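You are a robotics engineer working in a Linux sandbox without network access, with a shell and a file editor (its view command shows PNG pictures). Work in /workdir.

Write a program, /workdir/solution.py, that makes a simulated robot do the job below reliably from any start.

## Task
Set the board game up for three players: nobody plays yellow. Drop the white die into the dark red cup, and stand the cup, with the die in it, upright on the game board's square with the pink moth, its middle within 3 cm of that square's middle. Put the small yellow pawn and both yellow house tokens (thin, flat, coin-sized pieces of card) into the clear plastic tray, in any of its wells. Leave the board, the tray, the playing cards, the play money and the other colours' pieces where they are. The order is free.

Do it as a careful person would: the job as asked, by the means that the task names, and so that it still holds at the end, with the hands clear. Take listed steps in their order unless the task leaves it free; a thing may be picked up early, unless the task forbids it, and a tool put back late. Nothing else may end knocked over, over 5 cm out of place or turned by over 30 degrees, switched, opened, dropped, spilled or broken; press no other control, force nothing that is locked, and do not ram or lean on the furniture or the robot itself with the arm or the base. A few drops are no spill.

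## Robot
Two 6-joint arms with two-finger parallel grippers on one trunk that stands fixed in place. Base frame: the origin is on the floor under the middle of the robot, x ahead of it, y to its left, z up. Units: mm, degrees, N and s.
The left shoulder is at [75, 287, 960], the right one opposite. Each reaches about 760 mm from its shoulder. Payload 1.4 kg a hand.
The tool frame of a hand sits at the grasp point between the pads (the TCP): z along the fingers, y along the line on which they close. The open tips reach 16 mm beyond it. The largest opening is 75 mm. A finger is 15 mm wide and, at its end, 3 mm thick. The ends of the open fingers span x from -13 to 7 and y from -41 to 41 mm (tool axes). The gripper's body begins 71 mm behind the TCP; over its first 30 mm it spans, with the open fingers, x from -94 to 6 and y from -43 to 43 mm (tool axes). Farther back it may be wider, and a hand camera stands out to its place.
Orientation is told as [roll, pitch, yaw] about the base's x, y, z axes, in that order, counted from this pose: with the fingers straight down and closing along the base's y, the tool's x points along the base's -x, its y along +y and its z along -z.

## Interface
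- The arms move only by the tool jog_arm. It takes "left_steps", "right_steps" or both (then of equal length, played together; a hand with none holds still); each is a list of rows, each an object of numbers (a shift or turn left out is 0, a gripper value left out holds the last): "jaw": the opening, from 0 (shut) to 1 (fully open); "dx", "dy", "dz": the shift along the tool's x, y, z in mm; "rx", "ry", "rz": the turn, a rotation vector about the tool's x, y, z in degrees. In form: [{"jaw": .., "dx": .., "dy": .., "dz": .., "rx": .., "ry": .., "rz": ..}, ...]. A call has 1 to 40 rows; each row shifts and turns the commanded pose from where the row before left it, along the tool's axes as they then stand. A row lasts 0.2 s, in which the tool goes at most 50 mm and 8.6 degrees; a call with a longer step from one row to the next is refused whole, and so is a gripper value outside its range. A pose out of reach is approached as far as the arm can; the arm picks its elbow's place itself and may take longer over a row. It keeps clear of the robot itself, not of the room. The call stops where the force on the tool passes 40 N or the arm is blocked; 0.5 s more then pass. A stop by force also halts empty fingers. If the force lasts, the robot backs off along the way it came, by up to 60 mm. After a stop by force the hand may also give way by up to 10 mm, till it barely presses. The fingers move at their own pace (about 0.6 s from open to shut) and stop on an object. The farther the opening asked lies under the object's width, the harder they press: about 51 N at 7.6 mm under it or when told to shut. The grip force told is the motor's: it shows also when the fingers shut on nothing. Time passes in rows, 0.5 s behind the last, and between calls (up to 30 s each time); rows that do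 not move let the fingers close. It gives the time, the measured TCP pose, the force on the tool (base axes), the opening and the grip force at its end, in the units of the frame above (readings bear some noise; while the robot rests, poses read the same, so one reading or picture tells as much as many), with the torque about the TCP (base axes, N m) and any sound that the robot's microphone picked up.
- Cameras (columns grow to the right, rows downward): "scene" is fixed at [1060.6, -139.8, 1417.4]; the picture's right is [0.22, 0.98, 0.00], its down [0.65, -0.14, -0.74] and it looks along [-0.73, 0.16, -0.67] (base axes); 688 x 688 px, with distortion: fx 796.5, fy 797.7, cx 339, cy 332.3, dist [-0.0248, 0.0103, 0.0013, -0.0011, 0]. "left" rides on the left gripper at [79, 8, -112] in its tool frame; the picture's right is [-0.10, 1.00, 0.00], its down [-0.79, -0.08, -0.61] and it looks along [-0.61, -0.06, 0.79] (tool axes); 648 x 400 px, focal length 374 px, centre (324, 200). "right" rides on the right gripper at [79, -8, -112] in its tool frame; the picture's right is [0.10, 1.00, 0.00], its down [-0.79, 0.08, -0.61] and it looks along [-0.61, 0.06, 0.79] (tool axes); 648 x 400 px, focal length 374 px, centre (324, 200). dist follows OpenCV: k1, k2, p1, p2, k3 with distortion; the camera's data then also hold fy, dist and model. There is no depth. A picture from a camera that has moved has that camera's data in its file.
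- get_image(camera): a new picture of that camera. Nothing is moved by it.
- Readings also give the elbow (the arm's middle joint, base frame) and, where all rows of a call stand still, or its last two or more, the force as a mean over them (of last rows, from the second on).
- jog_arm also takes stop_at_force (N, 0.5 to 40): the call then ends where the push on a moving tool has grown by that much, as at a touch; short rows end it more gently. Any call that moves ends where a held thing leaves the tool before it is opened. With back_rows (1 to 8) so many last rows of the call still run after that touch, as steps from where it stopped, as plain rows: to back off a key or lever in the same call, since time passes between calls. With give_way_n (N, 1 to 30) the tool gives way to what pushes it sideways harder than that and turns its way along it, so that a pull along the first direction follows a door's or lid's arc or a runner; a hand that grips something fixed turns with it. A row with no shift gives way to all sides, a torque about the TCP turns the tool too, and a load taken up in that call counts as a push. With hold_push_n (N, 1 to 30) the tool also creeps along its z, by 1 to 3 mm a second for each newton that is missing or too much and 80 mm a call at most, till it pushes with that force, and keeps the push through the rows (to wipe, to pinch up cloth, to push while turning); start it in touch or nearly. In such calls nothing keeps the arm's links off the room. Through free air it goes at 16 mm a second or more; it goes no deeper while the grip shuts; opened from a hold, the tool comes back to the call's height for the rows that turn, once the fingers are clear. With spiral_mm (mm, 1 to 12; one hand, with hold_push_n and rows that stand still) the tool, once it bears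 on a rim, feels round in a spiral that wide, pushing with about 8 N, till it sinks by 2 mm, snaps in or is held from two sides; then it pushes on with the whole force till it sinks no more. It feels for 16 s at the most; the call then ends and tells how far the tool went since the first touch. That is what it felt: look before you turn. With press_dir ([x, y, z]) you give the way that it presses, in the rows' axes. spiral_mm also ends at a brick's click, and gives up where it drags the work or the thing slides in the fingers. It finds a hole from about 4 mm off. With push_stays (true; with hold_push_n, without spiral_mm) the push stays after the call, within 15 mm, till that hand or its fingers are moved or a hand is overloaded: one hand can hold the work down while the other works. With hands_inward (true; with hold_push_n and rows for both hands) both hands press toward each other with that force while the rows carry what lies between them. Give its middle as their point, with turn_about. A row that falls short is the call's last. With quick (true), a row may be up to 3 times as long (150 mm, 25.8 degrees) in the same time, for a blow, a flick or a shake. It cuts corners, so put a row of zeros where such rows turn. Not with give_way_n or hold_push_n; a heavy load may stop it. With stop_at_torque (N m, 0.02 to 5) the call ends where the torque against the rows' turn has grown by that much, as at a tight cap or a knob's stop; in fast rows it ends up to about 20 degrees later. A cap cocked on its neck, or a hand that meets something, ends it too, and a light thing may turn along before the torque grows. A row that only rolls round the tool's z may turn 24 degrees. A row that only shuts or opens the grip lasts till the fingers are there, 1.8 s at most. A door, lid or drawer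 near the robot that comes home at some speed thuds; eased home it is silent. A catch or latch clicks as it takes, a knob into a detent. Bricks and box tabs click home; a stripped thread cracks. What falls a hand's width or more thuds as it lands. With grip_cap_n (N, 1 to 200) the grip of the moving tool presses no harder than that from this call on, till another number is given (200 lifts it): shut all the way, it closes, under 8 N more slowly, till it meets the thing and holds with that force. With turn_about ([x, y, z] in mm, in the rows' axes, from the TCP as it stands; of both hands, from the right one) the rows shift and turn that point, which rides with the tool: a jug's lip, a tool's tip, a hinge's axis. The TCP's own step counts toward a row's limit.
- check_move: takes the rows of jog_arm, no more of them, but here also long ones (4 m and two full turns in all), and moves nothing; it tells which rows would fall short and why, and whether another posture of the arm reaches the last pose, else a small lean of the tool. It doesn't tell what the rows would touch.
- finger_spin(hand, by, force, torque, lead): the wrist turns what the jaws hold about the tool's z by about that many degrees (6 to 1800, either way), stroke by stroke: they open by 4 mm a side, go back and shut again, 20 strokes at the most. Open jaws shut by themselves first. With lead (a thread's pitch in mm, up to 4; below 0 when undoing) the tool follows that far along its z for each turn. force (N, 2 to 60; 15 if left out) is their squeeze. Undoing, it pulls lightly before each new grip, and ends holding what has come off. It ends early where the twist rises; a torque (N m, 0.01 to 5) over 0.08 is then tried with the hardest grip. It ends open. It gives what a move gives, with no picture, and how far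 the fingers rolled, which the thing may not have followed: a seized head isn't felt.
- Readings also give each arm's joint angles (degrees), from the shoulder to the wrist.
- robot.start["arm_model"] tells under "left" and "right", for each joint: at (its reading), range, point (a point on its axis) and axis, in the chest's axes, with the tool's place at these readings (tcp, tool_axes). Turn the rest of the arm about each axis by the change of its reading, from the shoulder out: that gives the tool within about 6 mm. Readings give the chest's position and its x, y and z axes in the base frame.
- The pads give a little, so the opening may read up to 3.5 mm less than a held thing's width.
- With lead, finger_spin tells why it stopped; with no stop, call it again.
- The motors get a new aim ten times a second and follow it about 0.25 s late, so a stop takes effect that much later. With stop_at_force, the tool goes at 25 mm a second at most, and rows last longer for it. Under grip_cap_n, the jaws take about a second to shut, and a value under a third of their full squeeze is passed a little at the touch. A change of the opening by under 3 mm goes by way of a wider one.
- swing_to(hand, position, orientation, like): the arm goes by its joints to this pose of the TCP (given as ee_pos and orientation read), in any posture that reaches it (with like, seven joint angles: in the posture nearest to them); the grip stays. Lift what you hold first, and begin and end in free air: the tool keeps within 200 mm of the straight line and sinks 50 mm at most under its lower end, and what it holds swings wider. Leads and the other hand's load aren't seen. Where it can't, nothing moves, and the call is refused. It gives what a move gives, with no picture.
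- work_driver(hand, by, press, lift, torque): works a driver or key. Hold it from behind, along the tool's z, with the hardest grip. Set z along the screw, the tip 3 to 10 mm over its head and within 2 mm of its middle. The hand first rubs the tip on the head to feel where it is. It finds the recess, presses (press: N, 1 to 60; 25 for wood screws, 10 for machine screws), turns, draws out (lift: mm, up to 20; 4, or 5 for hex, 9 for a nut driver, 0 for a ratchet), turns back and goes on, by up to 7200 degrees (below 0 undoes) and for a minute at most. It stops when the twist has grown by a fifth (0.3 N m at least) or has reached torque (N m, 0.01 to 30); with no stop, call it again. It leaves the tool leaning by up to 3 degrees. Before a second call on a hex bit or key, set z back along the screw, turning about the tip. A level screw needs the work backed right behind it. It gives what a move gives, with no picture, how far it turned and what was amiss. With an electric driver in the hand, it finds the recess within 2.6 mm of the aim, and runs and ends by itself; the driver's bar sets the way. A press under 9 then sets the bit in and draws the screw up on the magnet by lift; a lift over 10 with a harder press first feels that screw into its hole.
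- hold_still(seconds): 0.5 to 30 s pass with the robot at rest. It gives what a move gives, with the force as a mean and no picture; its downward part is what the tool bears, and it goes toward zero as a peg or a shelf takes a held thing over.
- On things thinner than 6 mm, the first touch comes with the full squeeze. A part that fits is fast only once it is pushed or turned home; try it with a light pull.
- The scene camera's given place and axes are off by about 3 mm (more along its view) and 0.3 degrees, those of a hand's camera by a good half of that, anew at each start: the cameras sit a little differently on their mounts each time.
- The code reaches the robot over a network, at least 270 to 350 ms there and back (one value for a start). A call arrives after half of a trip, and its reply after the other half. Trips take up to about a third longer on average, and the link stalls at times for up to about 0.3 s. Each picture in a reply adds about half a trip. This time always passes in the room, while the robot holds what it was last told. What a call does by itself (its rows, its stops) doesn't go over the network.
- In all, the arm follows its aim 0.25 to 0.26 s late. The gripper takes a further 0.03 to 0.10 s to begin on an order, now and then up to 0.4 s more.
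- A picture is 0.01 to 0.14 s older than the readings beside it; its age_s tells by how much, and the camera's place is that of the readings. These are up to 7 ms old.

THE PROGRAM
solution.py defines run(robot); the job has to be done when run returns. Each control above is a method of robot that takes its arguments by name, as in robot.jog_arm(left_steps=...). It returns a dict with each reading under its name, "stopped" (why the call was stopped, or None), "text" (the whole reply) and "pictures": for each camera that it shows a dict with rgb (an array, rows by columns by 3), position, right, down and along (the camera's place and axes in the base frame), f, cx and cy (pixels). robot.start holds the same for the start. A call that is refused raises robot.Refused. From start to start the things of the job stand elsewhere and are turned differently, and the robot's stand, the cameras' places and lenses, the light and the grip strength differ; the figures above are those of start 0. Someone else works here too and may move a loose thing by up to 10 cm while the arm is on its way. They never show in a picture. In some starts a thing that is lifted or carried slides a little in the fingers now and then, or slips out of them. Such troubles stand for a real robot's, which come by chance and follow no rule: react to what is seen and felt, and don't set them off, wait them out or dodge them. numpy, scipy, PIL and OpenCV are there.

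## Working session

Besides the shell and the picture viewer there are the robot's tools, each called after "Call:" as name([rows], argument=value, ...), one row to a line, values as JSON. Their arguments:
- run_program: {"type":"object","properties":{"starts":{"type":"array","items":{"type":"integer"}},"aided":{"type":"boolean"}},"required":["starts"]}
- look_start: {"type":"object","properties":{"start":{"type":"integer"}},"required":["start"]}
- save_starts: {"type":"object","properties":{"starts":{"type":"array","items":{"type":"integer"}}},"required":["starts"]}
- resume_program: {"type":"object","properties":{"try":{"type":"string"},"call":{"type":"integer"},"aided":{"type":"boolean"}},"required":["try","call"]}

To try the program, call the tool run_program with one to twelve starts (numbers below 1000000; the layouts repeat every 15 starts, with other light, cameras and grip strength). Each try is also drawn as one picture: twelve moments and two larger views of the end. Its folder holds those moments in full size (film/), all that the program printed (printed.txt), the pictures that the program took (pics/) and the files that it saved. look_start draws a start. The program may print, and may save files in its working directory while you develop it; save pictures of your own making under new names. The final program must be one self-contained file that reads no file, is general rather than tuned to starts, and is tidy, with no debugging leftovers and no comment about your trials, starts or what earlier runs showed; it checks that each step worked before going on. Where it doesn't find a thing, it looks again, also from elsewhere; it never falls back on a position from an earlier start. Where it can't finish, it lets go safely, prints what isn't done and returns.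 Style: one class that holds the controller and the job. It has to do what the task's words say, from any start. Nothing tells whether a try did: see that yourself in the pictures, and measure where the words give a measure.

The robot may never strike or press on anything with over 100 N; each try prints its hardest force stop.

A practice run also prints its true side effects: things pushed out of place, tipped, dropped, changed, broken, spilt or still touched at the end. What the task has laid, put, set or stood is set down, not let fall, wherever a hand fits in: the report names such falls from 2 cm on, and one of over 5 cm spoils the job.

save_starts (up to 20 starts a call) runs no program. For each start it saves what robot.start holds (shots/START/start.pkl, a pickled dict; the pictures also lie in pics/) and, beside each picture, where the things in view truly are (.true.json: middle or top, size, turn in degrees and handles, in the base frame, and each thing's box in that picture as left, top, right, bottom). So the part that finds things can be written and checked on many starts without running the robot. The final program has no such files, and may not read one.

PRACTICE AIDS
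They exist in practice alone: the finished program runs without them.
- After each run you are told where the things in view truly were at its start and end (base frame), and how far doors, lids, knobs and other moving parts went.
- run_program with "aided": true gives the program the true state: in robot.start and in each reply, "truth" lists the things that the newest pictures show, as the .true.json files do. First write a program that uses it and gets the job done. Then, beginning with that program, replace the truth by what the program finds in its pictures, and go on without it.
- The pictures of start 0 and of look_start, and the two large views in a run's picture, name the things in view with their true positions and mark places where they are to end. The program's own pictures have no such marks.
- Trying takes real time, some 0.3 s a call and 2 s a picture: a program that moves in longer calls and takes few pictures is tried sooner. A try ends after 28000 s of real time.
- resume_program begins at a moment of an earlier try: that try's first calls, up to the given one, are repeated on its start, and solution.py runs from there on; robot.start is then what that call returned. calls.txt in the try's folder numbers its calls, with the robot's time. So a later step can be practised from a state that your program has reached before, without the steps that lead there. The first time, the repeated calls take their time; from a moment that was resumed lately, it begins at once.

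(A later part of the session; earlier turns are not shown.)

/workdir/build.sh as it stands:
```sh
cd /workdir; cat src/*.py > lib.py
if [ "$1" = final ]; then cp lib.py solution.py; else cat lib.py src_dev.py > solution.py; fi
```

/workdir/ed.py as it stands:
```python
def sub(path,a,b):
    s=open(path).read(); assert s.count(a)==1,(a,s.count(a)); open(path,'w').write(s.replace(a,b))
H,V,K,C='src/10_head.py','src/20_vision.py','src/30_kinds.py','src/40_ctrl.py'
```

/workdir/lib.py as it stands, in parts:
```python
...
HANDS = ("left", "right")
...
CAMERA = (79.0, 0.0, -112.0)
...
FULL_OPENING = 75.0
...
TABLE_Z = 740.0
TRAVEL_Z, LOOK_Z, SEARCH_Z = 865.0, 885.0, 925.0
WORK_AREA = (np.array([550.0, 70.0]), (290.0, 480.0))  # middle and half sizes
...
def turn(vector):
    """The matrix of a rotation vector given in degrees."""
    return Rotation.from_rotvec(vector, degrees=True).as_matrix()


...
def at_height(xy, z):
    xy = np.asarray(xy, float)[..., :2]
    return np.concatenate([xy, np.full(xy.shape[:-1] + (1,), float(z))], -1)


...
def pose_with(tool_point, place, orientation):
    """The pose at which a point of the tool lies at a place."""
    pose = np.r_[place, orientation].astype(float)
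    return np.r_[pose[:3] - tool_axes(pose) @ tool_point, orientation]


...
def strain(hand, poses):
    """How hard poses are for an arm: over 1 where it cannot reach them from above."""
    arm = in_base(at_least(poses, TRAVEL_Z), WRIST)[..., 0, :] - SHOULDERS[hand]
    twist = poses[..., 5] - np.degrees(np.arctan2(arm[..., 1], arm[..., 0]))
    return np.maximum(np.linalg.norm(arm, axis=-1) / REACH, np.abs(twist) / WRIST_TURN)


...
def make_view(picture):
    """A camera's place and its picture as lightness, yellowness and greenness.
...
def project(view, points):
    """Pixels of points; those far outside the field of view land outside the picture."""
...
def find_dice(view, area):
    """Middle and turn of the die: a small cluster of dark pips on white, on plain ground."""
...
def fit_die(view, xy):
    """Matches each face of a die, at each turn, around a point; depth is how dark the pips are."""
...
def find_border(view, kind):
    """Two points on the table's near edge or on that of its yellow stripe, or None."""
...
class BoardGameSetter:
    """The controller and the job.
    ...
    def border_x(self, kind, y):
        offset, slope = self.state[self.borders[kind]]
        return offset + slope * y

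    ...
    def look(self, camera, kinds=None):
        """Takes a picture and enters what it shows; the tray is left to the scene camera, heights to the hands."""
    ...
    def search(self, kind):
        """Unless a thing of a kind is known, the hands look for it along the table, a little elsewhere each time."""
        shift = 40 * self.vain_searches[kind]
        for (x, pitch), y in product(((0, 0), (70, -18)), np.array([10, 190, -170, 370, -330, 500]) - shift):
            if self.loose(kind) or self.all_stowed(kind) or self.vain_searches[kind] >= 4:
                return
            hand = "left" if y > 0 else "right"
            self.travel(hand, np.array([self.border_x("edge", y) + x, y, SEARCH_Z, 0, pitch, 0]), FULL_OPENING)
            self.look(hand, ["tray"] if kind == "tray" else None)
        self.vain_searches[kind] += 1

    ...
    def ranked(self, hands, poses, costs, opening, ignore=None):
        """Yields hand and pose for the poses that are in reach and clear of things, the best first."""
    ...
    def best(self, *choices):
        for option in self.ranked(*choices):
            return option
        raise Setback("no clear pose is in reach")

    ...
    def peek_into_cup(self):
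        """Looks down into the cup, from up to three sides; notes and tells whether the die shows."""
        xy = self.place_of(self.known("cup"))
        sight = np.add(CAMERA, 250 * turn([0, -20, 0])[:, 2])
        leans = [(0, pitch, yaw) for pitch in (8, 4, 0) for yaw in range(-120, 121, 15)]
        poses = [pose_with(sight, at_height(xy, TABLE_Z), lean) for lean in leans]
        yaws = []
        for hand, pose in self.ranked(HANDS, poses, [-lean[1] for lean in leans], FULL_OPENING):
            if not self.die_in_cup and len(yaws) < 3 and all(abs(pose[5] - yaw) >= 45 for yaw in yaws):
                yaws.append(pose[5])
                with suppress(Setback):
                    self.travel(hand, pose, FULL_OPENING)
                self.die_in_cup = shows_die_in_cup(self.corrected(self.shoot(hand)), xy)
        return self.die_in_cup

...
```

Call:
run_program(starts=[143,144,145,146,147,148,149,150,151,152,153,154])

```text
start 143: the program ran to its end; ended at 310 s after 137 calls; force stops 0; side effects: none; picture: runs/042_start143/film.png
truly, at the start (base frame, mm): die middle [398.0, 15.0, 746.0], turned 83.0 degrees; dice cup middle [417.0, -80.0, 778.0], turned 65.0 degrees; pink moth square top [545.0, -169.0, 741.0], turned -90.0 degrees; yellow pawn middle [425.0, 103.0, 745.0], turned -90.0 degrees; clear game tray middle [619.0, 164.0, 753.0], turned -19.0 degrees; yellow house token middle [426.0, 334.0, 740.0], turned -93.0 degrees; yellow house token middle [503.0, 399.0, 740.0], turned 13.0 degrees; yellow-backed golden moth card middle [450.0, -197.0, 744.0]; yellow-backed purple crab card middle [443.0, -199.0, 740.0]; yellow-backed silver whale card middle [453.0, -197.0, 746.0]; yellow-backed night moth card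 middle [449.0, -197.0, 743.0]; yellow-backed sand crab card middle [447.0, -199.0, 742.0]; yellow-backed red crane card middle [452.0, -198.0, 745.0]; yellow-backed turtle card middle [445.0, -201.0, 741.0]; yellow-backed speckled hen card middle [451.0, -200.0, 744.0]; yellow-backed starfish card middle [456.0, -203.0, 742.0]
truly, at the end (base frame, mm): dice cup middle [546.0, -167.0, 778.0], turned 67.0 degrees; pink moth square top [545.0, -169.0, 741.0], turned -90.0 degrees; yellow pawn middle [550.0, 113.0, 749.0], turned -15.0 degrees; clear game tray middle [619.0, 164.0, 753.0], turned -19.0 degrees; yellow house token middle [605.0, 247.0, 744.0], turned -106.0 degrees; yellow house token middle [584.0, 199.0, 744.0], turned 27.0 degrees; blue-backed golden carp card middle [454.0, -302.0, 746.0]; blue-backed squid card middle [450.0, -307.0, 741.0]; blue-backed pink moth card middle [449.0, -297.0, 740.0]; blue-backed golden pheasant card middle [457.0, -303.0, 745.0]; blue-backed blue whale card middle [452.0, -293.0, 741.0]; blue-backed green carp card middle [457.0, -298.0, 745.0]; blue-backed brown snail card middle [457.0, -306.0, 744.0]; blue-backed green snail card middle [455.0, -292.0, 742.0]; blue-backed grey heron card middle [457.0, -294.0, 744.0]; yellow-backed turtle card middle [445.0, -201.0, 741.0]
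The game is set up for three players.

start 144: the program ran to its end; ended at 287 s after 126 calls; force stops 0; side effects: none; picture: runs/042_start144/film.png
truly, at the start (base frame, mm): die middle [373.0, 34.0, 746.0], turned 127.0 degrees; dice cup middle [400.0, -86.0, 778.0], turned 66.0 degrees; pink moth square top [495.0, -169.0, 741.0], turned -90.0 degrees; yellow pawn middle [375.0, 103.0, 745.0], turned -90.0 degrees; clear game tray middle [568.0, 180.0, 753.0], turned 175.0 degrees; yellow house token middle [394.0, 333.0, 740.0], turned 99.0 degrees; yellow house token middle [401.0, 214.0, 740.0], turned 69.0 degrees; yellow-backed silver whale card middle [403.0, -197.0, 746.0]; yellow-backed golden moth card middle [400.0, -197.0, 744.0]; yellow-backed white egret card middle [403.0, -197.0, 745.0]; yellow-backed night moth card middle [399.0, -197.0, 743.0]; yellow-backed red crane card middle [402.0, -198.0, 745.0]; yellow-backed sand crab card middle [397.0, -199.0, 742.0]; yellow-backed purple crab card middle [393.0, -199.0, 740.0]; yellow-backed turtle card middle [395.0, -201.0, 741.0]; yellow-backed speckled hen card middle [401.0, -200.0, 744.0]
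truly, at the end (base frame, mm): dice cup middle [492.0, -176.0, 778.0], turned 66.0 degrees; pink moth square top [495.0, -169.0, 741.0], turned -90.0 degrees; yellow pawn middle [536.0, 273.0, 749.0], turned -14.0 degrees; clear game tray middle [561.0, 193.0, 753.0], turned 175.0 degrees; yellow house token middle [518.0, 133.0, 744.0], turned 104.0 degrees; yellow house token middle [529.0, 172.0, 744.0], turned 75.0 degrees; blue-backed golden carp card middle [404.0, -302.0, 746.0]; blue-backed squid card middle [400.0, -307.0, 741.0]; blue-backed pink moth card middle [399.0, -297.0, 740.0]; blue-backed golden pheasant card middle [407.0, -303.0, 745.0]; blue-backed yellow fish card middle [403.0, -309.0, 742.0]; blue-backed red beetle card middle [405.0, -307.0, 743.0]; blue-backed blue whale card middle [402.0, -293.0, 741.0]; blue-backed green carp card middle [407.0, -298.0, 745.0]; blue-backed brown snail card middle [407.0, -306.0, 744.0]; blue-backed green snail card middle [405.0, -292.0, 742.0]
The game is set up for three players.

start 145: the program ran to its end; ended at 298 s after 128 calls; force stops 0; side effects: none; picture: runs/042_start145/film.png
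truly, at the start (base frame, mm): die middle [431.0, 24.0, 746.0], turned 47.0 degrees; dice cup middle [432.0, -68.0, 778.0], turned 123.0 degrees; pink moth square top [545.0, -169.0, 741.0], turned -90.0 degrees; yellow pawn middle [425.0, 103.0, 745.0], turned -90.0 degrees; clear game tray middle [601.0, 94.0, 753.0], turned 4.0 degrees; yellow house token middle [410.0, 147.0, 740.0], turned 94.0 degrees; yellow house token middle [457.0, 400.0, 740.0], turned -156.0 degrees; yellow-backed purple crab card middle [443.0, -199.0, 740.0]; yellow-backed golden moth card middle [450.0, -197.0, 744.0]; yellow-backed sand crab card middle [447.0, -199.0, 742.0]; yellow-backed night moth card middle [449.0, -197.0, 743.0]; yellow-backed silver whale card middle [453.0, -197.0, 746.0]; yellow-backed turtle card middle [445.0, -201.0, 741.0]; yellow-backed white egret card middle [453.0, -197.0, 745.0]; yellow-backed red crane card middle [452.0, -198.0, 745.0]; yellow-backed speckled hen card middle [451.0, -200.0, 744.0]
truly, at the end (base frame, mm): die middle [554.0, -171.0, 751.0], turned 100.0 degrees; dice cup middle [549.0, -169.0, 778.0], turned 124.0 degrees; pink moth square top [545.0, -169.0, 741.0], turned -90.0 degrees; yellow pawn middle [607.0, 165.0, 749.0], turned -14.0 degrees; clear game tray middle [601.0, 94.0, 753.0], turned 4.0 degrees; yellow house token middle [567.0, 158.0, 744.0], turned 135.0 degrees; yellow house token middle [561.0, 114.0, 744.0], turned -167.0 degrees; blue-backed golden carp card middle [454.0, -302.0, 746.0]; blue-backed squid card middle [450.0, -307.0, 741.0]; blue-backed pink moth card middle [449.0, -297.0, 740.0]; blue-backed yellow fish card middle [453.0, -309.0, 742.0]; blue-backed golden pheasant card middle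 [457.0, -303.0, 745.0]; blue-backed blue whale card middle [452.0, -293.0, 741.0]; blue-backed red beetle card middle [455.0, -307.0, 743.0]; blue-backed brown snail card middle [457.0, -306.0, 744.0]; blue-backed green carp card middle [457.0, -298.0, 745.0]
truly, parts that move: game box lid turns from 0 (shut) to 150 (open) degrees: -0 at the start, -0 to -0 on the way, -0 at the end
The game is set up for three players.

start 146: the program ran to its end; ended at 339 s after 143 calls; force stops 0; side effects: none; picture: runs/042_start146/film.png
truly, at the start (base frame, mm): die middle [351.0, -24.0, 746.0], turned 91.0 degrees; dice cup middle [390.0, -87.0, 778.0], turned 31.0 degrees; pink moth square top [495.0, -169.0, 741.0], turned -90.0 degrees; yellow pawn middle [375.0, 103.0, 745.0], turned -90.0 degrees; clear game tray middle [570.0, 121.0, 753.0], turned -100.0 degrees; yellow house token middle [393.0, 48.0, 740.0], turned 86.0 degrees; yellow house token middle [368.0, 443.0, 740.0], turned -129.0 degrees; yellow-backed silver whale card middle [403.0, -197.0, 746.0]; yellow-backed golden moth card middle [400.0, -197.0, 744.0]; yellow-backed white egret card middle [403.0, -197.0, 745.0]; yellow-backed night moth card middle [399.0, -197.0, 743.0]; yellow-backed red crane card middle [402.0, -198.0, 745.0]; yellow-backed sand crab card middle [397.0, -199.0, 742.0]; yellow-backed purple crab card middle [393.0, -199.0, 740.0]; yellow-backed turtle card middle [395.0, -201.0, 741.0]; yellow-backed speckled hen card middle [401.0, -200.0, 744.0]
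truly, at the end (base frame, mm): dice cup middle [494.0, -168.0, 778.0], turned 31.0 degrees; pink moth square top [495.0, -169.0, 741.0], turned -90.0 degrees; yellow pawn middle [601.0, 160.0, 749.0], turned -17.0 degrees; clear game tray middle [570.0, 121.0, 753.0], turned -100.0 degrees; yellow house token middle [513.0, 184.0, 744.0], turned 135.0 degrees; yellow house token middle [492.0, 93.0, 744.0], turned -134.0 degrees; blue-backed golden carp card middle [404.0, -302.0, 746.0]; blue-backed squid card middle [400.0, -307.0, 741.0]; blue-backed pink moth card middle [399.0, -297.0, 740.0]; blue-backed golden pheasant card middle [407.0, -303.0, 745.0]; blue-backed yellow fish card middle [403.0, -309.0, 742.0]; blue-backed red beetle card middle [405.0, -307.0, 743.0]; blue-backed blue whale card middle [402.0, -293.0, 741.0]; blue-backed brown snail card middle [407.0, -306.0, 744.0]; blue-backed green carp card middle [407.0, -298.0, 745.0]; blue-backed green snail card middle [405.0, -292.0, 742.0]
truly, parts that move: game box lid turns from 0 (shut) to 150 (open) degrees: -0 at the start, -0 to -0 on the way, -0 at the end
The game is set up for three players.

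start 147: the program ran to its end; ended at 288 s after 127 calls; force stops 0; side effects: none; picture: runs/042_start147/film.png
truly, at the start (base frame, mm): die middle [447.0, -50.0, 746.0], turned -154.0 degrees; dice cup middle [433.0, -162.0, 778.0], turned 83.0 degrees; pink moth square top [545.0, -219.0, 741.0], turned -90.0 degrees; yellow pawn middle [425.0, 53.0, 745.0], turned -90.0 degrees; clear game tray middle [570.0, 60.0, 753.0], turned 0.0 degrees; yellow house token middle [388.0, 150.0, 740.0], turned 129.0 degrees; yellow house token middle [390.0, 294.0, 740.0], turned -71.0 degrees; yellow-backed purple crab card middle [443.0, -249.0, 740.0]; yellow-backed golden moth card middle [450.0, -247.0, 744.0]; yellow-backed night moth card middle [449.0, -247.0, 743.0]; yellow-backed silver whale card middle [453.0, -247.0, 746.0]; yellow-backed sand crab card middle [447.0, -249.0, 742.0]; yellow-backed white egret card middle [453.0, -247.0, 745.0]; yellow-backed turtle card middle [445.0, -251.0, 741.0]; yellow-backed red crane card middle [452.0, -248.0, 745.0]; yellow-backed speckled hen card middle [451.0, -250.0, 744.0]
truly, at the end (base frame, mm): dice cup middle [545.0, -219.0, 778.0], turned 81.0 degrees; pink moth square top [545.0, -219.0, 741.0], turned -90.0 degrees; yellow pawn middle [558.0, 126.0, 749.0], turned -7.0 degrees; clear game tray middle [570.0, 60.0, 753.0], turned 0.0 degrees; yellow house token middle [522.0, 139.0, 744.0], turned 135.0 degrees; yellow house token middle [532.0, 89.0, 744.0], turned -75.0 degrees; blue-backed pink moth card middle [449.0, -347.0, 740.0]; blue-backed golden carp card middle [454.0, -352.0, 746.0]; blue-backed blue whale card middle [452.0, -343.0, 741.0]; blue-backed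 squid card middle [450.0, -357.0, 741.0]; yellow-backed purple crab card middle [443.0, -249.0, 740.0]; yellow-backed turtle card middle [445.0, -251.0, 741.0]; blue-backed golden pheasant card middle [457.0, -353.0, 745.0]; blue-backed green snail card middle [455.0, -342.0, 742.0]; blue-backed green carp card middle [457.0, -348.0, 745.0]; blue-backed yellow fish card middle [453.0, -359.0, 742.0]
The game is set up for three players.

start 148: the program ran to its end; ended at 338 s after 150 calls; force stops 0; side effects: none; picture: runs/042_start148/film.png
truly, at the start (base frame, mm): die middle [347.0, 15.0, 746.0], turned -157.0 degrees; dice cup middle [399.0, -98.0, 778.0], turned -50.0 degrees; pink moth square top [495.0, -169.0, 741.0], turned -90.0 degrees; yellow pawn middle [375.0, 103.0, 745.0], turned -90.0 degrees; clear game tray middle [566.0, 117.0, 753.0], turned 107.0 degrees; yellow house token middle [403.0, 298.0, 740.0], turned -179.0 degrees; yellow house token middle [450.0, 314.0, 740.0], turned -151.0 degrees; yellow-backed silver whale card middle [403.0, -197.0, 746.0]; yellow-backed golden moth card middle [400.0, -197.0, 744.0]; yellow-backed night moth card middle [399.0, -197.0, 743.0]; yellow-backed sand crab card middle [397.0, -199.0, 742.0]; yellow-backed red crane card middle [402.0, -198.0, 745.0]; yellow-backed purple crab card middle [393.0, -199.0, 740.0]; yellow-backed turtle card middle [395.0, -201.0, 741.0]; yellow-backed speckled hen card middle [401.0, -200.0, 744.0]; yellow-backed starfish card middle [406.0, -203.0, 742.0]
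truly, at the end (base frame, mm): dice cup middle [491.0, -172.0, 778.0], turned -52.0 degrees; pink moth square top [495.0, -169.0, 741.0], turned -90.0 degrees; yellow pawn middle [495.0, 143.0, 749.0], turned 165.0 degrees; clear game tray middle [566.0, 117.0, 753.0], turned 107.0 degrees; yellow house token middle [496.0, 105.0, 744.0], turned -135.0 degrees; yellow house token middle [470.0, 140.0, 744.0], turned -151.0 degrees; blue-backed golden carp card middle [404.0, -302.0, 746.0]; blue-backed squid card middle [400.0, -307.0, 741.0]; blue-backed pink moth card middle [399.0, -297.0, 740.0]; blue-backed golden pheasant card middle [407.0, -303.0, 745.0]; blue-backed yellow fish card middle [403.0, -309.0, 742.0]; blue-backed red beetle card middle [405.0, -307.0, 743.0]; blue-backed blue whale card middle [402.0, -293.0, 741.0]; blue-backed brown snail card middle [407.0, -306.0, 744.0]; blue-backed green carp card middle [407.0, -298.0, 745.0]; blue-backed green snail card middle [405.0, -292.0, 742.0]
Setback: the token is not in the fingers.
The game is set up for three players.

start 149: the program ran to its end; ended at 356 s after 155 calls; force stops 0; side effects: none; picture: runs/042_start149/film.png
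truly, at the start (base frame, mm): die middle [348.0, -27.0, 746.0], turned 30.0 degrees; dice cup middle [375.0, -123.0, 778.0], turned 169.0 degrees; pink moth square top [495.0, -219.0, 741.0], turned -90.0 degrees; yellow pawn middle [375.0, 53.0, 745.0], turned -90.0 degrees; clear game tray middle [542.0, 84.0, 753.0], turned -178.0 degrees; yellow house token middle [402.0, 242.0, 740.0], turned -14.0 degrees; yellow house token middle [404.0, 315.0, 740.0], turned -81.0 degrees; yellow-backed silver whale card middle [403.0, -247.0, 746.0]; yellow-backed white egret card middle [403.0, -247.0, 745.0]; yellow-backed golden moth card middle [400.0, -247.0, 744.0]; yellow-backed red crane card middle [402.0, -248.0, 745.0]; yellow-backed night moth card middle [399.0, -247.0, 743.0]; yellow-backed sand crab card middle [397.0, -249.0, 742.0]; yellow-backed speckled hen card middle [401.0, -250.0, 744.0]; yellow-backed purple crab card middle [393.0, -249.0, 740.0]; yellow-backed turtle card middle [395.0, -251.0, 741.0]
truly, at the end (base frame, mm): dice cup middle [492.0, -224.0, 778.0], turned 169.0 degrees; pink moth square top [495.0, -219.0, 741.0], turned -90.0 degrees; yellow pawn middle [541.0, 3.0, 749.0], turned 2.0 degrees; clear game tray middle [542.0, 84.0, 753.0], turned -178.0 degrees; yellow house token middle [513.0, 56.0, 744.0], turned -48.0 degrees; yellow house token middle [494.0, 156.0, 744.0], turned -76.0 degrees; blue-backed golden carp card middle [404.0, -352.0, 746.0]; blue-backed pink moth card middle [399.0, -347.0, 740.0]; blue-backed blue whale card middle [402.0, -343.0, 741.0]; blue-backed squid card middle [400.0, -357.0, 741.0]; blue-backed golden pheasant card middle [407.0, -353.0, 745.0]; blue-backed green snail card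 middle [405.0, -342.0, 742.0]; blue-backed green carp card middle [407.0, -348.0, 745.0]; blue-backed grey heron card middle [407.0, -344.0, 744.0]; blue-backed yellow fish card middle [403.0, -359.0, 742.0]; blue-backed red beetle card middle [405.0, -357.0, 743.0]
Setback: a move ended early: stopped in row 4 (left hand): the held thing left the tool; the commanded pose is now the measured one.
The game is set up for three players.

start 150: the program ran to its end; ended at 292 s after 127 calls; force stops 0; side effects: none; picture: runs/042_start150/film.png
truly, at the start (base frame, mm): die middle [458.0, -23.0, 746.0], turned -150.0 degrees; dice cup middle [424.0, -136.0, 778.0], turned 129.0 degrees; pink moth square top [545.0, -218.0, 741.0], turned -90.0 degrees; yellow pawn middle [425.0, 53.0, 745.0], turned -90.0 degrees; clear game tray middle [594.0, 152.0, 753.0], turned 90.0 degrees; yellow house token middle [427.0, 121.0, 740.0], turned -105.0 degrees; yellow house token middle [408.0, 164.0, 740.0], turned 20.0 degrees; yellow-backed purple crab card middle [444.0, -249.0, 740.0]; yellow-backed golden moth card middle [451.0, -247.0, 744.0]; yellow-backed night moth card middle [450.0, -247.0, 743.0]; yellow-backed sand crab card middle [448.0, -249.0, 742.0]; yellow-backed silver whale card middle [453.0, -246.0, 746.0]; yellow-backed turtle card middle [446.0, -251.0, 741.0]; yellow-backed red crane card middle [453.0, -248.0, 745.0]; yellow-backed speckled hen card middle [452.0, -250.0, 744.0]; yellow-backed starfish card middle [457.0, -253.0, 742.0]
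truly, at the end (base frame, mm): dice cup middle [542.0, -221.0, 778.0], turned 131.0 degrees; pink moth square top [545.0, -218.0, 741.0], turned -90.0 degrees; yellow pawn middle [529.0, 112.0, 749.0], turned 45.0 degrees; clear game tray middle [594.0, 152.0, 753.0], turned 90.0 degrees; yellow house token middle [505.0, 131.0, 744.0], turned -105.0 degrees; yellow house token middle [524.0, 172.0, 744.0], turned 15.0 degrees; blue-backed pink moth card middle [450.0, -347.0, 740.0]; blue-backed golden carp card middle [455.0, -352.0, 746.0]; blue-backed blue whale card middle [453.0, -343.0, 741.0]; blue-backed squid card middle [451.0, -357.0, 741.0]; yellow-backed purple crab card middle [444.0, -249.0, 740.0]; blue-backed golden pheasant card middle [457.0, -353.0, 745.0]; yellow-backed turtle card middle [446.0, -251.0, 741.0]; blue-backed green snail card middle [456.0, -342.0, 742.0]; blue-backed green carp card middle [458.0, -348.0, 745.0]; blue-backed yellow fish card middle [454.0, -359.0, 742.0]
The game is set up for three players.

start 151: the program ran to its end; ended at 277 s after 124 calls; force stops 0; side effects: none; picture: runs/042_start151/film.png
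truly, at the start (base frame, mm): die middle [457.0, 16.0, 746.0], turned 163.0 degrees; dice cup middle [468.0, -107.0, 778.0], turned 98.0 degrees; pink moth square top [545.0, -219.0, 741.0], turned -90.0 degrees; yellow pawn middle [425.0, 53.0, 745.0], turned -90.0 degrees; clear game tray middle [612.0, 191.0, 753.0], turned 126.0 degrees; yellow house token middle [407.0, 153.0, 740.0], turned 81.0 degrees; yellow house token middle [412.0, 309.0, 740.0], turned 82.0 degrees; yellow-backed golden moth card middle [450.0, -247.0, 744.0]; yellow-backed purple crab card middle [443.0, -249.0, 740.0]; yellow-backed night moth card middle [449.0, -247.0, 743.0]; yellow-backed silver whale card middle [453.0, -247.0, 746.0]; yellow-backed sand crab card middle [447.0, -249.0, 742.0]; yellow-backed red crane card middle [452.0, -248.0, 745.0]; yellow-backed turtle card middle [445.0, -251.0, 741.0]; yellow-backed speckled hen card middle [451.0, -250.0, 744.0]; yellow-backed starfish card middle [456.0, -253.0, 742.0]
truly, at the end (base frame, mm): dice cup middle [549.0, -218.0, 778.0], turned 97.0 degrees; pink moth square top [545.0, -219.0, 741.0], turned -90.0 degrees; yellow pawn middle [598.0, 66.0, 749.0], turned -1.0 degrees; clear game tray middle [629.0, 124.0, 753.0], turned 123.0 degrees; yellow house token middle [598.0, 137.0, 744.0], turned 72.0 degrees; yellow house token middle [556.0, 112.0, 744.0], turned 73.0 degrees; blue-backed golden carp card middle [454.0, -352.0, 746.0]; blue-backed blue whale card middle [452.0, -343.0, 741.0]; blue-backed squid card middle [450.0, -357.0, 741.0]; blue-backed golden pheasant card middle [457.0, -353.0, 745.0]; blue-backed green snail card middle [455.0, -342.0, 742.0]; yellow-backed purple crab card middle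 [443.0, -249.0, 740.0]; blue-backed yellow fish card middle [453.0, -359.0, 742.0]; blue-backed green carp card middle [457.0, -348.0, 745.0]; yellow-backed turtle card middle [445.0, -251.0, 741.0]; blue-backed grey heron card middle [457.0, -344.0, 744.0]
The game is set up for three players.

start 152: the program ran to its end; ended at 280 s after 125 calls; force stops 0; side effects: none; picture: runs/042_start152/film.png
truly, at the start (base frame, mm): die middle [371.0, 4.0, 746.0], turned -86.0 degrees; dice cup middle [363.0, -83.0, 778.0], turned 0.0 degrees; pink moth square top [495.0, -219.0, 741.0], turned -90.0 degrees; yellow pawn middle [375.0, 53.0, 745.0], turned -90.0 degrees; clear game tray middle [543.0, 106.0, 753.0], turned 159.0 degrees; yellow house token middle [375.0, 177.0, 740.0], turned -112.0 degrees; yellow house token middle [378.0, 275.0, 740.0], turned -34.0 degrees; yellow-backed silver whale card middle [403.0, -247.0, 746.0]; yellow-backed golden moth card middle [400.0, -247.0, 744.0]; yellow-backed white egret card middle [403.0, -247.0, 745.0]; yellow-backed night moth card middle [399.0, -247.0, 743.0]; yellow-backed red crane card middle [402.0, -248.0, 745.0]; yellow-backed sand crab card middle [397.0, -249.0, 742.0]; yellow-backed purple crab card middle [393.0, -249.0, 740.0]; yellow-backed turtle card middle [395.0, -251.0, 741.0]; yellow-backed speckled hen card middle [401.0, -250.0, 744.0]
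truly, at the end (base frame, mm): dice cup middle [490.0, -219.0, 778.0], turned 0.0 degrees; pink moth square top [495.0, -219.0, 741.0], turned -90.0 degrees; yellow pawn middle [529.0, 86.0, 749.0], turned -13.0 degrees; clear game tray middle [543.0, 106.0, 753.0], turned 159.0 degrees; yellow house token middle [491.0, 99.0, 744.0], turned -105.0 degrees; yellow house token middle [473.0, 54.0, 744.0], turned -47.0 degrees; blue-backed golden carp card middle [404.0, -352.0, 746.0]; blue-backed pink moth card middle [399.0, -347.0, 740.0]; blue-backed blue whale card middle [402.0, -343.0, 741.0]; blue-backed squid card middle [400.0, -357.0, 741.0]; blue-backed golden pheasant card middle [407.0, -353.0, 745.0]; blue-backed green carp card middle [407.0, -348.0, 745.0]; blue-backed green snail card middle [405.0, -342.0, 742.0]; blue-backed grey heron card middle [407.0, -344.0, 744.0]; blue-backed yellow fish card middle [403.0, -359.0, 742.0]; blue-backed red beetle card middle [405.0, -357.0, 743.0]
The game is set up for three players.

start 153: the program ran to its end; ended at 277 s after 125 calls; force stops 0; side effects: none; picture: runs/042_start153/film.png
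truly, at the start (base frame, mm): die middle [383.0, -22.0, 746.0], turned 19.0 degrees; dice cup middle [365.0, -142.0, 778.0], turned 155.0 degrees; pink moth square top [495.0, -219.0, 741.0], turned -90.0 degrees; yellow pawn middle [375.0, 53.0, 745.0], turned -90.0 degrees; clear game tray middle [562.0, 87.0, 753.0], turned -1.0 degrees; yellow house token middle [406.0, 180.0, 740.0], turned -148.0 degrees; yellow house token middle [400.0, 359.0, 740.0], turned -128.0 degrees; yellow-backed silver whale card middle [403.0, -247.0, 746.0]; yellow-backed golden moth card middle [400.0, -247.0, 744.0]; yellow-backed red crane card middle [402.0, -248.0, 745.0]; yellow-backed night moth card middle [399.0, -247.0, 743.0]; yellow-backed sand crab card middle [397.0, -249.0, 742.0]; yellow-backed speckled hen card middle [401.0, -250.0, 744.0]; yellow-backed purple crab card middle [393.0, -249.0, 740.0]; yellow-backed turtle card middle [395.0, -251.0, 741.0]; yellow-backed starfish card middle [406.0, -253.0, 742.0]
truly, at the end (base frame, mm): dice cup middle [497.0, -218.0, 778.0], turned 158.0 degrees; pink moth square top [495.0, -219.0, 741.0], turned -90.0 degrees; yellow pawn middle [542.0, 114.0, 749.0], turned -15.0 degrees; clear game tray middle [562.0, 87.0, 753.0], turned -1.0 degrees; yellow house token middle [513.0, 140.0, 744.0], turned -134.0 degrees; yellow house token middle [545.0, 163.0, 744.0], turned -136.0 degrees; blue-backed golden carp card middle [404.0, -352.0, 746.0]; blue-backed pink moth card middle [399.0, -347.0, 740.0]; blue-backed blue whale card middle [402.0, -343.0, 741.0]; blue-backed squid card middle [400.0, -357.0, 741.0]; blue-backed golden pheasant card middle [407.0, -353.0, 745.0]; blue-backed green snail card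 middle [405.0, -342.0, 742.0]; blue-backed green carp card middle [407.0, -348.0, 745.0]; yellow-backed turtle card middle [395.0, -251.0, 741.0]; blue-backed grey heron card middle [407.0, -344.0, 744.0]; yellow-backed purple crab card middle [393.0, -249.0, 740.0]
The game is set up for three players.

start 154: the program ran to its end; ended at 423 s after 168 calls; force stops 0; side effects: none; picture: runs/042_start154/film.png
truly, at the start (base frame, mm): die middle [449.0, 37.0, 746.0], turned -177.0 degrees; dice cup middle [476.0, -171.0, 778.0], turned -174.0 degrees; pink moth square top [595.0, -219.0, 741.0], turned -90.0 degrees; yellow pawn middle [475.0, 53.0, 745.0], turned -90.0 degrees; clear game tray middle [672.0, 171.0, 753.0], turned 134.0 degrees; yellow house token middle [488.0, 227.0, 740.0], turned 43.0 degrees; yellow house token middle [453.0, 185.0, 740.0], turned -43.0 degrees; yellow-backed purple crab card middle [493.0, -249.0, 740.0]; yellow-backed golden moth card middle [500.0, -247.0, 744.0]; yellow-backed sand crab card middle [497.0, -249.0, 742.0]; yellow-backed night moth card middle [499.0, -247.0, 743.0]; yellow-backed turtle card middle [495.0, -251.0, 741.0]; yellow-backed silver whale card middle [503.0, -247.0, 746.0]; yellow-backed red crane card middle [502.0, -248.0, 745.0]; yellow-backed speckled hen card middle [501.0, -250.0, 744.0]; yellow-backed starfish card middle [506.0, -253.0, 742.0]
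truly, at the end (base frame, mm): dice cup middle [598.0, -218.0, 778.0], turned -174.0 degrees; pink moth square top [595.0, -219.0, 741.0], turned -90.0 degrees; yellow pawn middle [613.0, 120.0, 749.0], turned 163.0 degrees; clear game tray middle [672.0, 171.0, 753.0], turned 134.0 degrees; yellow house token middle [635.0, 177.0, 744.0], turned 44.0 degrees; yellow house token middle [599.0, 145.0, 744.0], turned -45.0 degrees; blue-backed pink moth card middle [499.0, -347.0, 740.0]; blue-backed golden carp card middle [504.0, -352.0, 746.0]; blue-backed squid card middle [500.0, -357.0, 741.0]; blue-backed blue whale card middle [502.0, -343.0, 741.0]; yellow-backed purple crab card middle [493.0, -249.0, 740.0]; yellow-backed turtle card middle [495.0, -251.0, 741.0]; blue-backed yellow fish card middle [503.0, -359.0, 742.0]; blue-backed green snail card middle [505.0, -342.0, 742.0]; blue-backed golden pheasant card middle [507.0, -353.0, 745.0]; yellow-backed sand crab card middle [497.0, -249.0, 742.0]
Setback: a move ended early: left hand out of reach, approached as far as the arm can.
Setback: a move ended early: left hand out of reach, approached as far as the arm can.
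Setback: a move ended early: left hand out of reach, approached as far as the arm can.
Setback: the die does not show in the cup.
Setback: a move ended early: left hand out of reach, approached as far as the arm can.
Setback: a move ended early: left hand out of reach, approached as far as the arm can.
Setback: a move ended early: left hand out of reach, approached as far as the arm can.
Setback: a move ended early: left hand out of reach, approached as far as the arm can.
Setback: a move ended early: left hand out of reach, approached as far as the arm can.
Setback: a move ended early: left hand out of reach, approached as far as the arm can.
Setback: a move ended early: left hand out of reach, approached as far as the arm can.
Setback: a move ended early: left hand out of reach, approached as far as the arm can.
Not done: the die is not in the cup.
```

View /workdir/runs/042_start154/film.png

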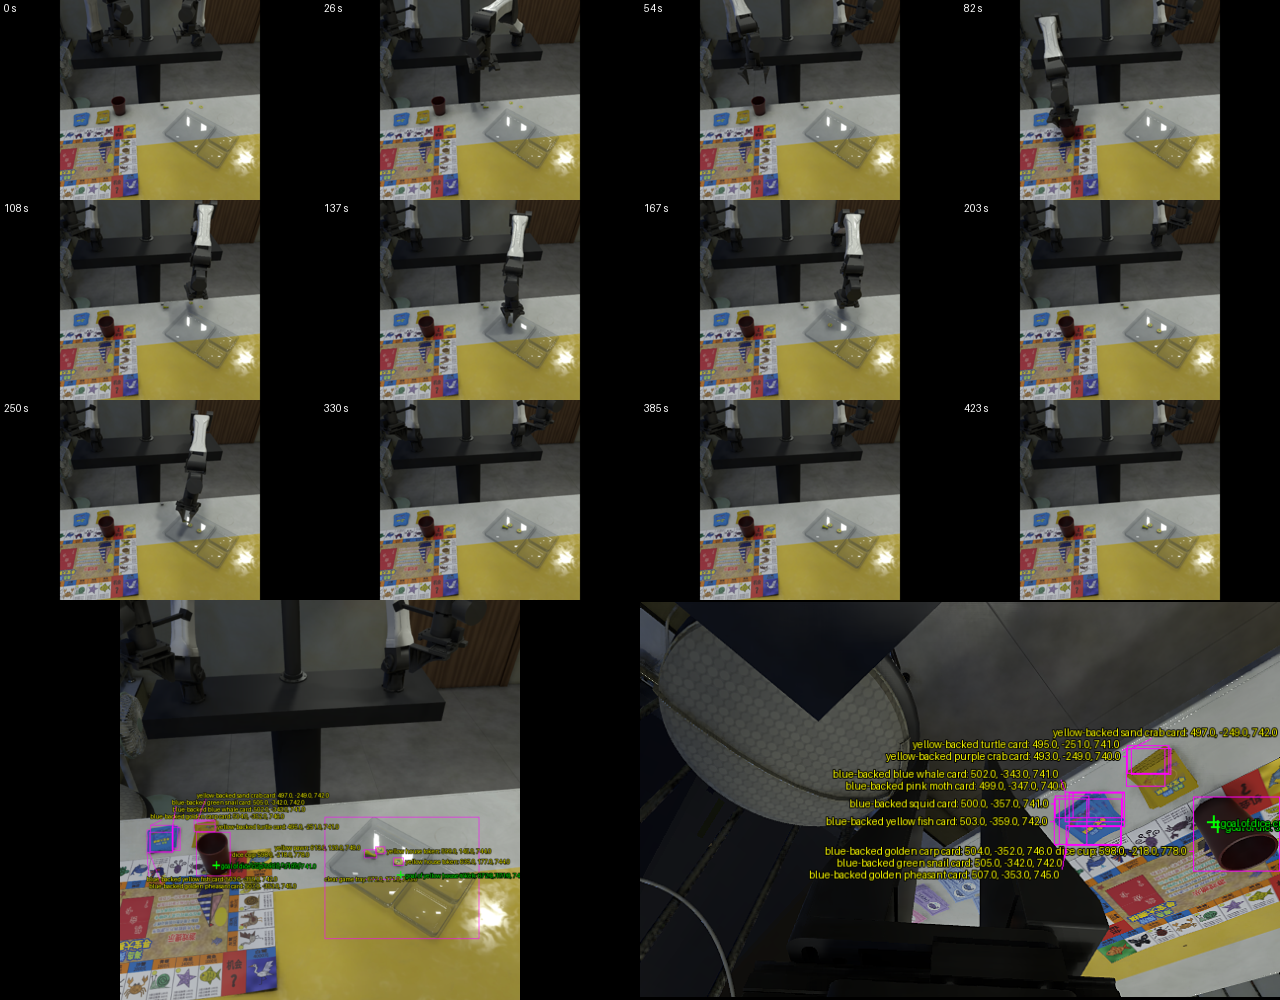

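```bash
cd /workdir && cut -c1-200 runs/042_start154/calls.txt | head -120; ls runs/042_start154/pics | grep png | tr '\n' ' '
```

```text
1 1.4 s swing_to
2 3.0 s swing_to
3 3.2 s get_image
4 13.0 s jog_arm
5 15.6 s jog_arm
6 16.6 s swing_to
7 16.9 s get_image
8 25.8 s jog_arm
9 28.4 s jog_arm
10 29.4 s swing_to
11 29.7 s get_image
12 39.8 s jog_arm
13 42.4 s jog_arm
14 43.4 s swing_to
15 43.7 s get_image
16 53.4 s jog_arm
17 53.7 s get_image
18 57.9 s jog_arm
19 59.1 s jog_arm
20 59.4 s get_image
21 64.3 s jog_arm
22 66.7 s jog_arm
23 68.1 s jog_arm
24 71.1 s jog_arm
25 72.9 s jog_arm
26 73.9 s jog_arm
27 76.3 s jog_arm
28 76.6 s get_image
29 79.1 s jog_arm
30 80.7 s jog_arm
31 81.9 s jog_arm
32 84.1 s jog_arm
33 87.1 s jog_arm
34 88.1 s jog_arm
35 91.0 s jog_arm
36 92.0 s swing_to
37 92.2 s get_image
38 101.6 s jog_arm
39 101.9 s get_image
40 105.5 s jog_arm
41 107.7 s jog_arm
42 108.0 s get_image
43 112.0 s jog_arm
44 113.6 s jog_arm
45 114.8 s jog_arm
46 116.0 s jog_arm
47 117.8 s jog_arm
48 119.6 s jog_arm
49 123.0 s jog_arm
50 125.0 s jog_arm
51 126.2 s jog_arm
52 128.9 s jog_arm
53 129.2 s get_image
54 132.7 s jog_arm
55 134.5 s jog_arm
56 136.7 s jog_arm
57 139.1 s jog_arm
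58 139.4 s get_image
59 143.8 s jog_arm
60 146.8 s jog_arm
61 147.8 s swing_to
62 148.1 s get_image
63 157.3 s jog_arm
64 157.6 s get_image
65 160.8 s jog_arm
66 163.0 s jog_arm
67 163.3 s get_image
68 167.2 s jog_arm
69 168.8 s jog_arm
70 170.0 s jog_arm
71 171.2 s jog_arm
72 173.0 s jog_arm
73 174.8 s jog_arm
74 178.2 s jog_arm
75 180.2 s jog_arm
76 181.4 s jog_arm
77 184.0 s jog_arm
78 184.3 s get_image
79 188.1 s jog_arm
80 189.9 s jog_arm
81 192.1 s jog_arm
82 194.5 s jog_arm
83 194.8 s get_image
84 198.4 s jog_arm
85 201.4 s jog_arm
86 202.4 s swing_to
87 202.7 s get_image
88 212.1 s jog_arm
89 212.3 s get_image
90 216.5 s jog_arm
91 218.8 s jog_arm
92 219.1 s get_image
93 224.2 s jog_arm
94 226.0 s jog_arm
95 226.3 s get_image
96 230.6 s jog_arm
97 232.6 s jog_arm
98 232.9 s get_image
99 237.3 s jog_arm
100 239.1 s jog_arm
101 240.2 s jog_arm
102 243.4 s jog_arm
103 245.5 s jog_arm
104 246.7 s jog_arm
105 249.9 s jog_arm
106 250.2 s get_image
107 253.2 s jog_arm
108 255.1 s jog_arm
109 257.5 s jog_arm
110 259.9 s jog_arm
111 260.2 s get_image
112 263.6 s jog_arm
113 267.4 s jog_arm
114 268.4 s swing_to
115 268.7 s get_image
116 277.9 s jog_arm
117 278.2 s get_image
118 281.5 s jog_arm
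119 283.5 s jog_arm
120 283.8 s get_image
000_left.png 000_right.png 000_scene.png 003_scene.png 008_scene.png 013_scene.png 018_scene.png 021_right.png 025_right.png 036_scene.png 047_scene.png 050_left.png 054_left.png 067_scene.png 073_left.png 078_scene.png 081_left.png 084_left.png 097_scene.png 103_left.png 107_scene.png 109_left.png 113_left.png 116_left.png 120_left.png 129_scene.png 134_left.png 139_scene.png 141_right.png 145_right.png 154_right.png 162_scene.png 166_scene.png 170_scene.png 174_scene.png 178_scene.png 182_scene.png 186_scene.png 190_scene.png 194_scene.png 
```

```bash
cd /workdir && cat > t154.py <<'E'
import json,cv2,numpy as np
from lib import *
def load(run,name):
    j=json.load(open(f'runs/{run}/pics/{name}.json')); j['rgb']=cv2.imread(f'runs/{run}/pics/{name}.png')[...,::-1].copy(); return j
p=load('042_start154','003_scene'); v=make_view(p)
for k in ('edge','stripe'): print(k,find_border(v,k))
v.stripe_x=find_border(v,'stripe')[:,0].mean()
print('dice',find_dice(v,WORK_AREA)); print('fit',fit_die(v,np.array([449.,37])))
ex=find_border(v,'edge')[:,0].mean()
for (x,pitch),y in product(((0,0),(70,-18)),[10,190,-170,370,-330,500]):
    h='left' if y>0 else 'right'; print(x,pitch,y,round(float(strain(h,np.array([ex+x,y,SEARCH_Z,0,pitch,0]))),2))
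sight=np.add(CAMERA,250*turn([0,-20,0])[:,2])
for rolls in ((0,),(0,-15,15)):
  print('rolls',rolls)
  leans=[(r,p,y) for r in rolls for p in (8,4,0) for y in range(-120,121,15)]
  for y in (-250,-170,-80,0):
    print(y,[ (x,int(sum((strain(h,np.array([pose_with(sight,(x,y,TABLE_Z),l) for l in leans]))<1).sum() for h in HANDS))) for x in range(420,640,30)])
u=project(v,[449,37,746]).astype(int); im=p['rgb'][u[1]-30:u[1]+30,u[0]-45:u[0]+45]
a=cv2.resize(im,(600,400),interpolation=cv2.INTER_CUBIC); b=load('042_start154','154_right')['rgb']
cv2.imwrite('v/m.png',np.hstack([a,b])[...,::-1])
E
python t154.py
```

```text
edge [[ 427.20221821 -139.88305826]
 [ 429.80758571  383.41247002]]
stripe [[678.99133967  15.28716097]
 [680.23942956 320.65130057]]
dice [namespace(xy=array([ 737.5, -106.3]), yaw=90.0, score=np.float64(0.8682564107092544), depth=np.float64(0.2852933356497751)), namespace(xy=array([ 696.9, -112.3]), yaw=90.0, score=np.float64(0.8645284068219063), depth=np.float64(0.3786659761129304)), namespace(xy=array([ 669.4, -112. ]), yaw=90.0, score=np.float64(0.8592726517228563), depth=np.float64(0.42834634448953585)), namespace(xy=array([ 777.1, -106.3]), yaw=90.0, score=np.float64(0.8271344064684057), depth=np.float64(0.2768912352926637)), namespace(xy=array([ 765.8, -124.3]), yaw=45.0, score=np.float64(0.7687405259879256), depth=np.float64(0.44437189737757277)), namespace(xy=array([ 608.4, -276.5]), yaw=135.0, score=np.float64(0.7612178875076294), depth=np.float64(0.3512125044107794))]
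fit namespace(xy=array([448.6,  38.6]), yaw=5.0, score=np.float64(0.716589964611408), depth=np.float64(0.3457621964498488))
0 0 10 1.04
0 0 190 0.91
0 0 -170 0.92
0 0 370 0.9
0 0 -330 0.89
0 0 500 0.98
70 -18 10 1.03
70 -18 190 0.9
70 -18 -170 0.91
70 -18 370 0.89
70 -18 -330 0.88
70 -18 500 0.97
rolls (0,)
-250 [(420, 46), (450, 45), (480, 41), (510, 31), (540, 15), (570, 2), (600, 0), (630, 0)]
-170 [(420, 45), (450, 45), (480, 38), (510, 24), (540, 11), (570, 0), (600, 0), (630, 0)]
-80 [(420, 40), (450, 32), (480, 18), (510, 6), (540, 1), (570, 0), (600, 0), (630, 0)]
0 [(420, 40), (450, 16), (480, 4), (510, 0), (540, 0), (570, 0), (600, 0), (630, 0)]
rolls (0, -15, 15)
-250 [(420, 138), (450, 122), (480, 92), (510, 68), (540, 47), (570, 28), (600, 19), (630, 13)]
-170 [(420, 133), (450, 105), (480, 80), (510, 60), (540, 41), (570, 24), (600, 19), (630, 11)]
-80 [(420, 107), (450, 88), (480, 62), (510, 39), (540, 23), (570, 16), (600, 10), (630, 1)]
0 [(420, 104), (450, 70), (480, 50), (510, 36), (540, 26), (570, 18), (600, 0), (630, 0)]
```

View /workdir/v/m.png

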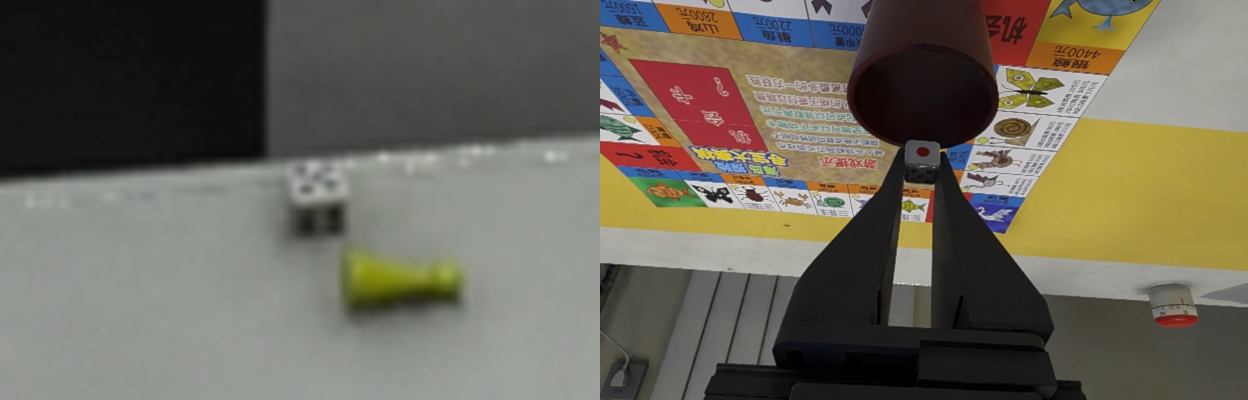

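```bash
cd /workdir && cp -r src old/src_042 && python - <<'E'
from ed import *
sub(C,'''            hand = "left" if y > 0 else "right"
            self.travel(hand, np.array([self.border_x("edge", y) + x, y, SEARCH_Z, 0, pitch, 0]), FULL_OPENING)
            self.look(hand, ["tray"] if kind == "tray" else None)
''','''            backs = np.arange(0, 200, 10)
            poses = [(self.border_x("edge", y) + x - back, y, SEARCH_Z, 0, pitch, 0) for back in backs]
            with suppress(Setback):
                hand, pose = self.best(HANDS, poses, backs / 4, FULL_OPENING)
                self.travel(hand, pose, FULL_OPENING)
                self.look(hand, ["tray"] if kind == "tray" else None)
''')
sub(C,'''        leans = [(0, pitch, yaw) for pitch in (8, 4, 0) for yaw in range(-120, 121, 15)]
        poses = [pose_with(sight, at_height(xy, TABLE_Z), lean) for lean in leans]
        yaws = []
        for hand, pose in self.ranked(HANDS, poses, [-lean[1] for lean in leans], FULL_OPENING):
''','''        leans = list(product((0, -15, 15), (8, 4, 0), range(-120, 121, 15)))
        poses = [pose_with(sight, at_height(xy, TABLE_Z), lean) for lean in leans]
        yaws = []
        for hand, pose in self.ranked(HANDS, poses, [abs(roll) - pitch for roll, pitch, _ in leans], FULL_OPENING):
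''')
E
cat > t155.py <<'E'
from lib import *
np.set_printoptions(precision=2,suppress=True)
class R: pass
import pickle,glob
st=pickle.load(open(sorted(glob.glob('shots/*/start.pkl'))[0],'rb'))
r=R(); r.start=st
for ex in (330,380,430):
  s=BoardGameSetter(r); s.state[s.borders['edge']]=ex,0
  def travel(h,p,o=None): s.busy=h; s.command[h]=p; print('  ',h,p,round(float(strain(h,p)),2))
  s.travel=travel; s.look=lambda *a:None
  print(ex)
  s.search('die'); 
  if ex==430: s.vain_searches['die']=3; print('shift 3'); s.search('die')
E
sh build.sh && python t155.py
```

```text
330
   left [330.  10. 925.   0.   0.   0.] 0.9
   left [330. 190. 925.   0.   0.   0.] 0.74
   right [ 330. -170.  925.    0.    0.    0.] 0.75
   left [330. 370. 925.   0.   0.   0.] 0.74
   right [ 330. -330.  925.    0.    0.    0.] 0.72
   left [330. 500. 925.   0.   0.   0.] 0.83
   left [400.  10. 925.   0. -18.   0.] 0.9
   left [400. 190. 925.   0. -18.   0.] 0.74
   right [ 400. -170.  925.    0.  -18.    0.] 0.75
   left [400. 370. 925.   0. -18.   0.] 0.73
   right [ 400. -330.  925.    0.  -18.    0.] 0.71
   left [400. 500. 925.   0. -18.   0.] 0.83
380
   left [380.  10. 925.   0.   0.   0.] 0.97
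   left [380. 190. 925.   0.   0.   0.] 0.82
   right [ 380. -170.  925.    0.    0.    0.] 0.83
   left [380. 370. 925.   0.   0.   0.] 0.82
   right [ 380. -330.  925.    0.    0.    0.] 0.81
   left [380. 500. 925.   0.   0.   0.] 0.91
   left [450.  10. 925.   0. -18.   0.] 0.96
   left [450. 190. 925.   0. -18.   0.] 0.82
   right [ 450. -170.  925.    0.  -18.    0.] 0.83
   left [450. 370. 925.   0. -18.   0.] 0.81
   right [ 450. -330.  925.    0.  -18.    0.] 0.8
   left [450. 500. 925.   0. -18.   0.] 0.9
430
   left [400.  10. 925.   0.   0.   0.] 1.0
   left [430. 190. 925.   0.   0.   0.] 0.91
   right [ 430. -170.  925.    0.    0.    0.] 0.92
   left [430. 370. 925.   0.   0.   0.] 0.9
   right [ 430. -330.  925.    0.    0.    0.] 0.89
   left [430. 500. 925.   0.   0.   0.] 0.98
   left [470.  10. 925.   0. -18.   0.] 0.99
   left [500. 190. 925.   0. -18.   0.] 0.9
   right [ 500. -170.  925.    0.  -18.    0.] 0.91
   left [500. 370. 925.   0. -18.   0.] 0.89
   right [ 500. -330.  925.    0.  -18.    0.] 0.88
   left [500. 500. 925.   0. -18.   0.] 0.97
shift 3
   right [ 430. -110.  925.    0.    0.    0.] 0.95
   left [430.  70. 925.   0.   0.   0.] 0.99
   right [ 430. -290.  925.    0.    0.    0.] 0.89
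   left [430. 250. 925.   0.   0.   0.] 0.89
   right [ 430. -450.  925.    0.    0.    0.] 0.95
   left [430. 380. 925.   0.   0.   0.] 0.91
   right [ 500. -110.  925.    0.  -18.    0.] 0.95
   left [500.  70. 925.   0. -18.   0.] 0.98
   right [ 500. -290.  925.    0.  -18.    0.] 0.88
   left [500. 250. 925.   0. -18.   0.] 0.88
   right [ 500. -450.  925.    0.  -18.    0.] 0.94
   left [500. 380. 925.   0. -18.   0.] 0.9
```

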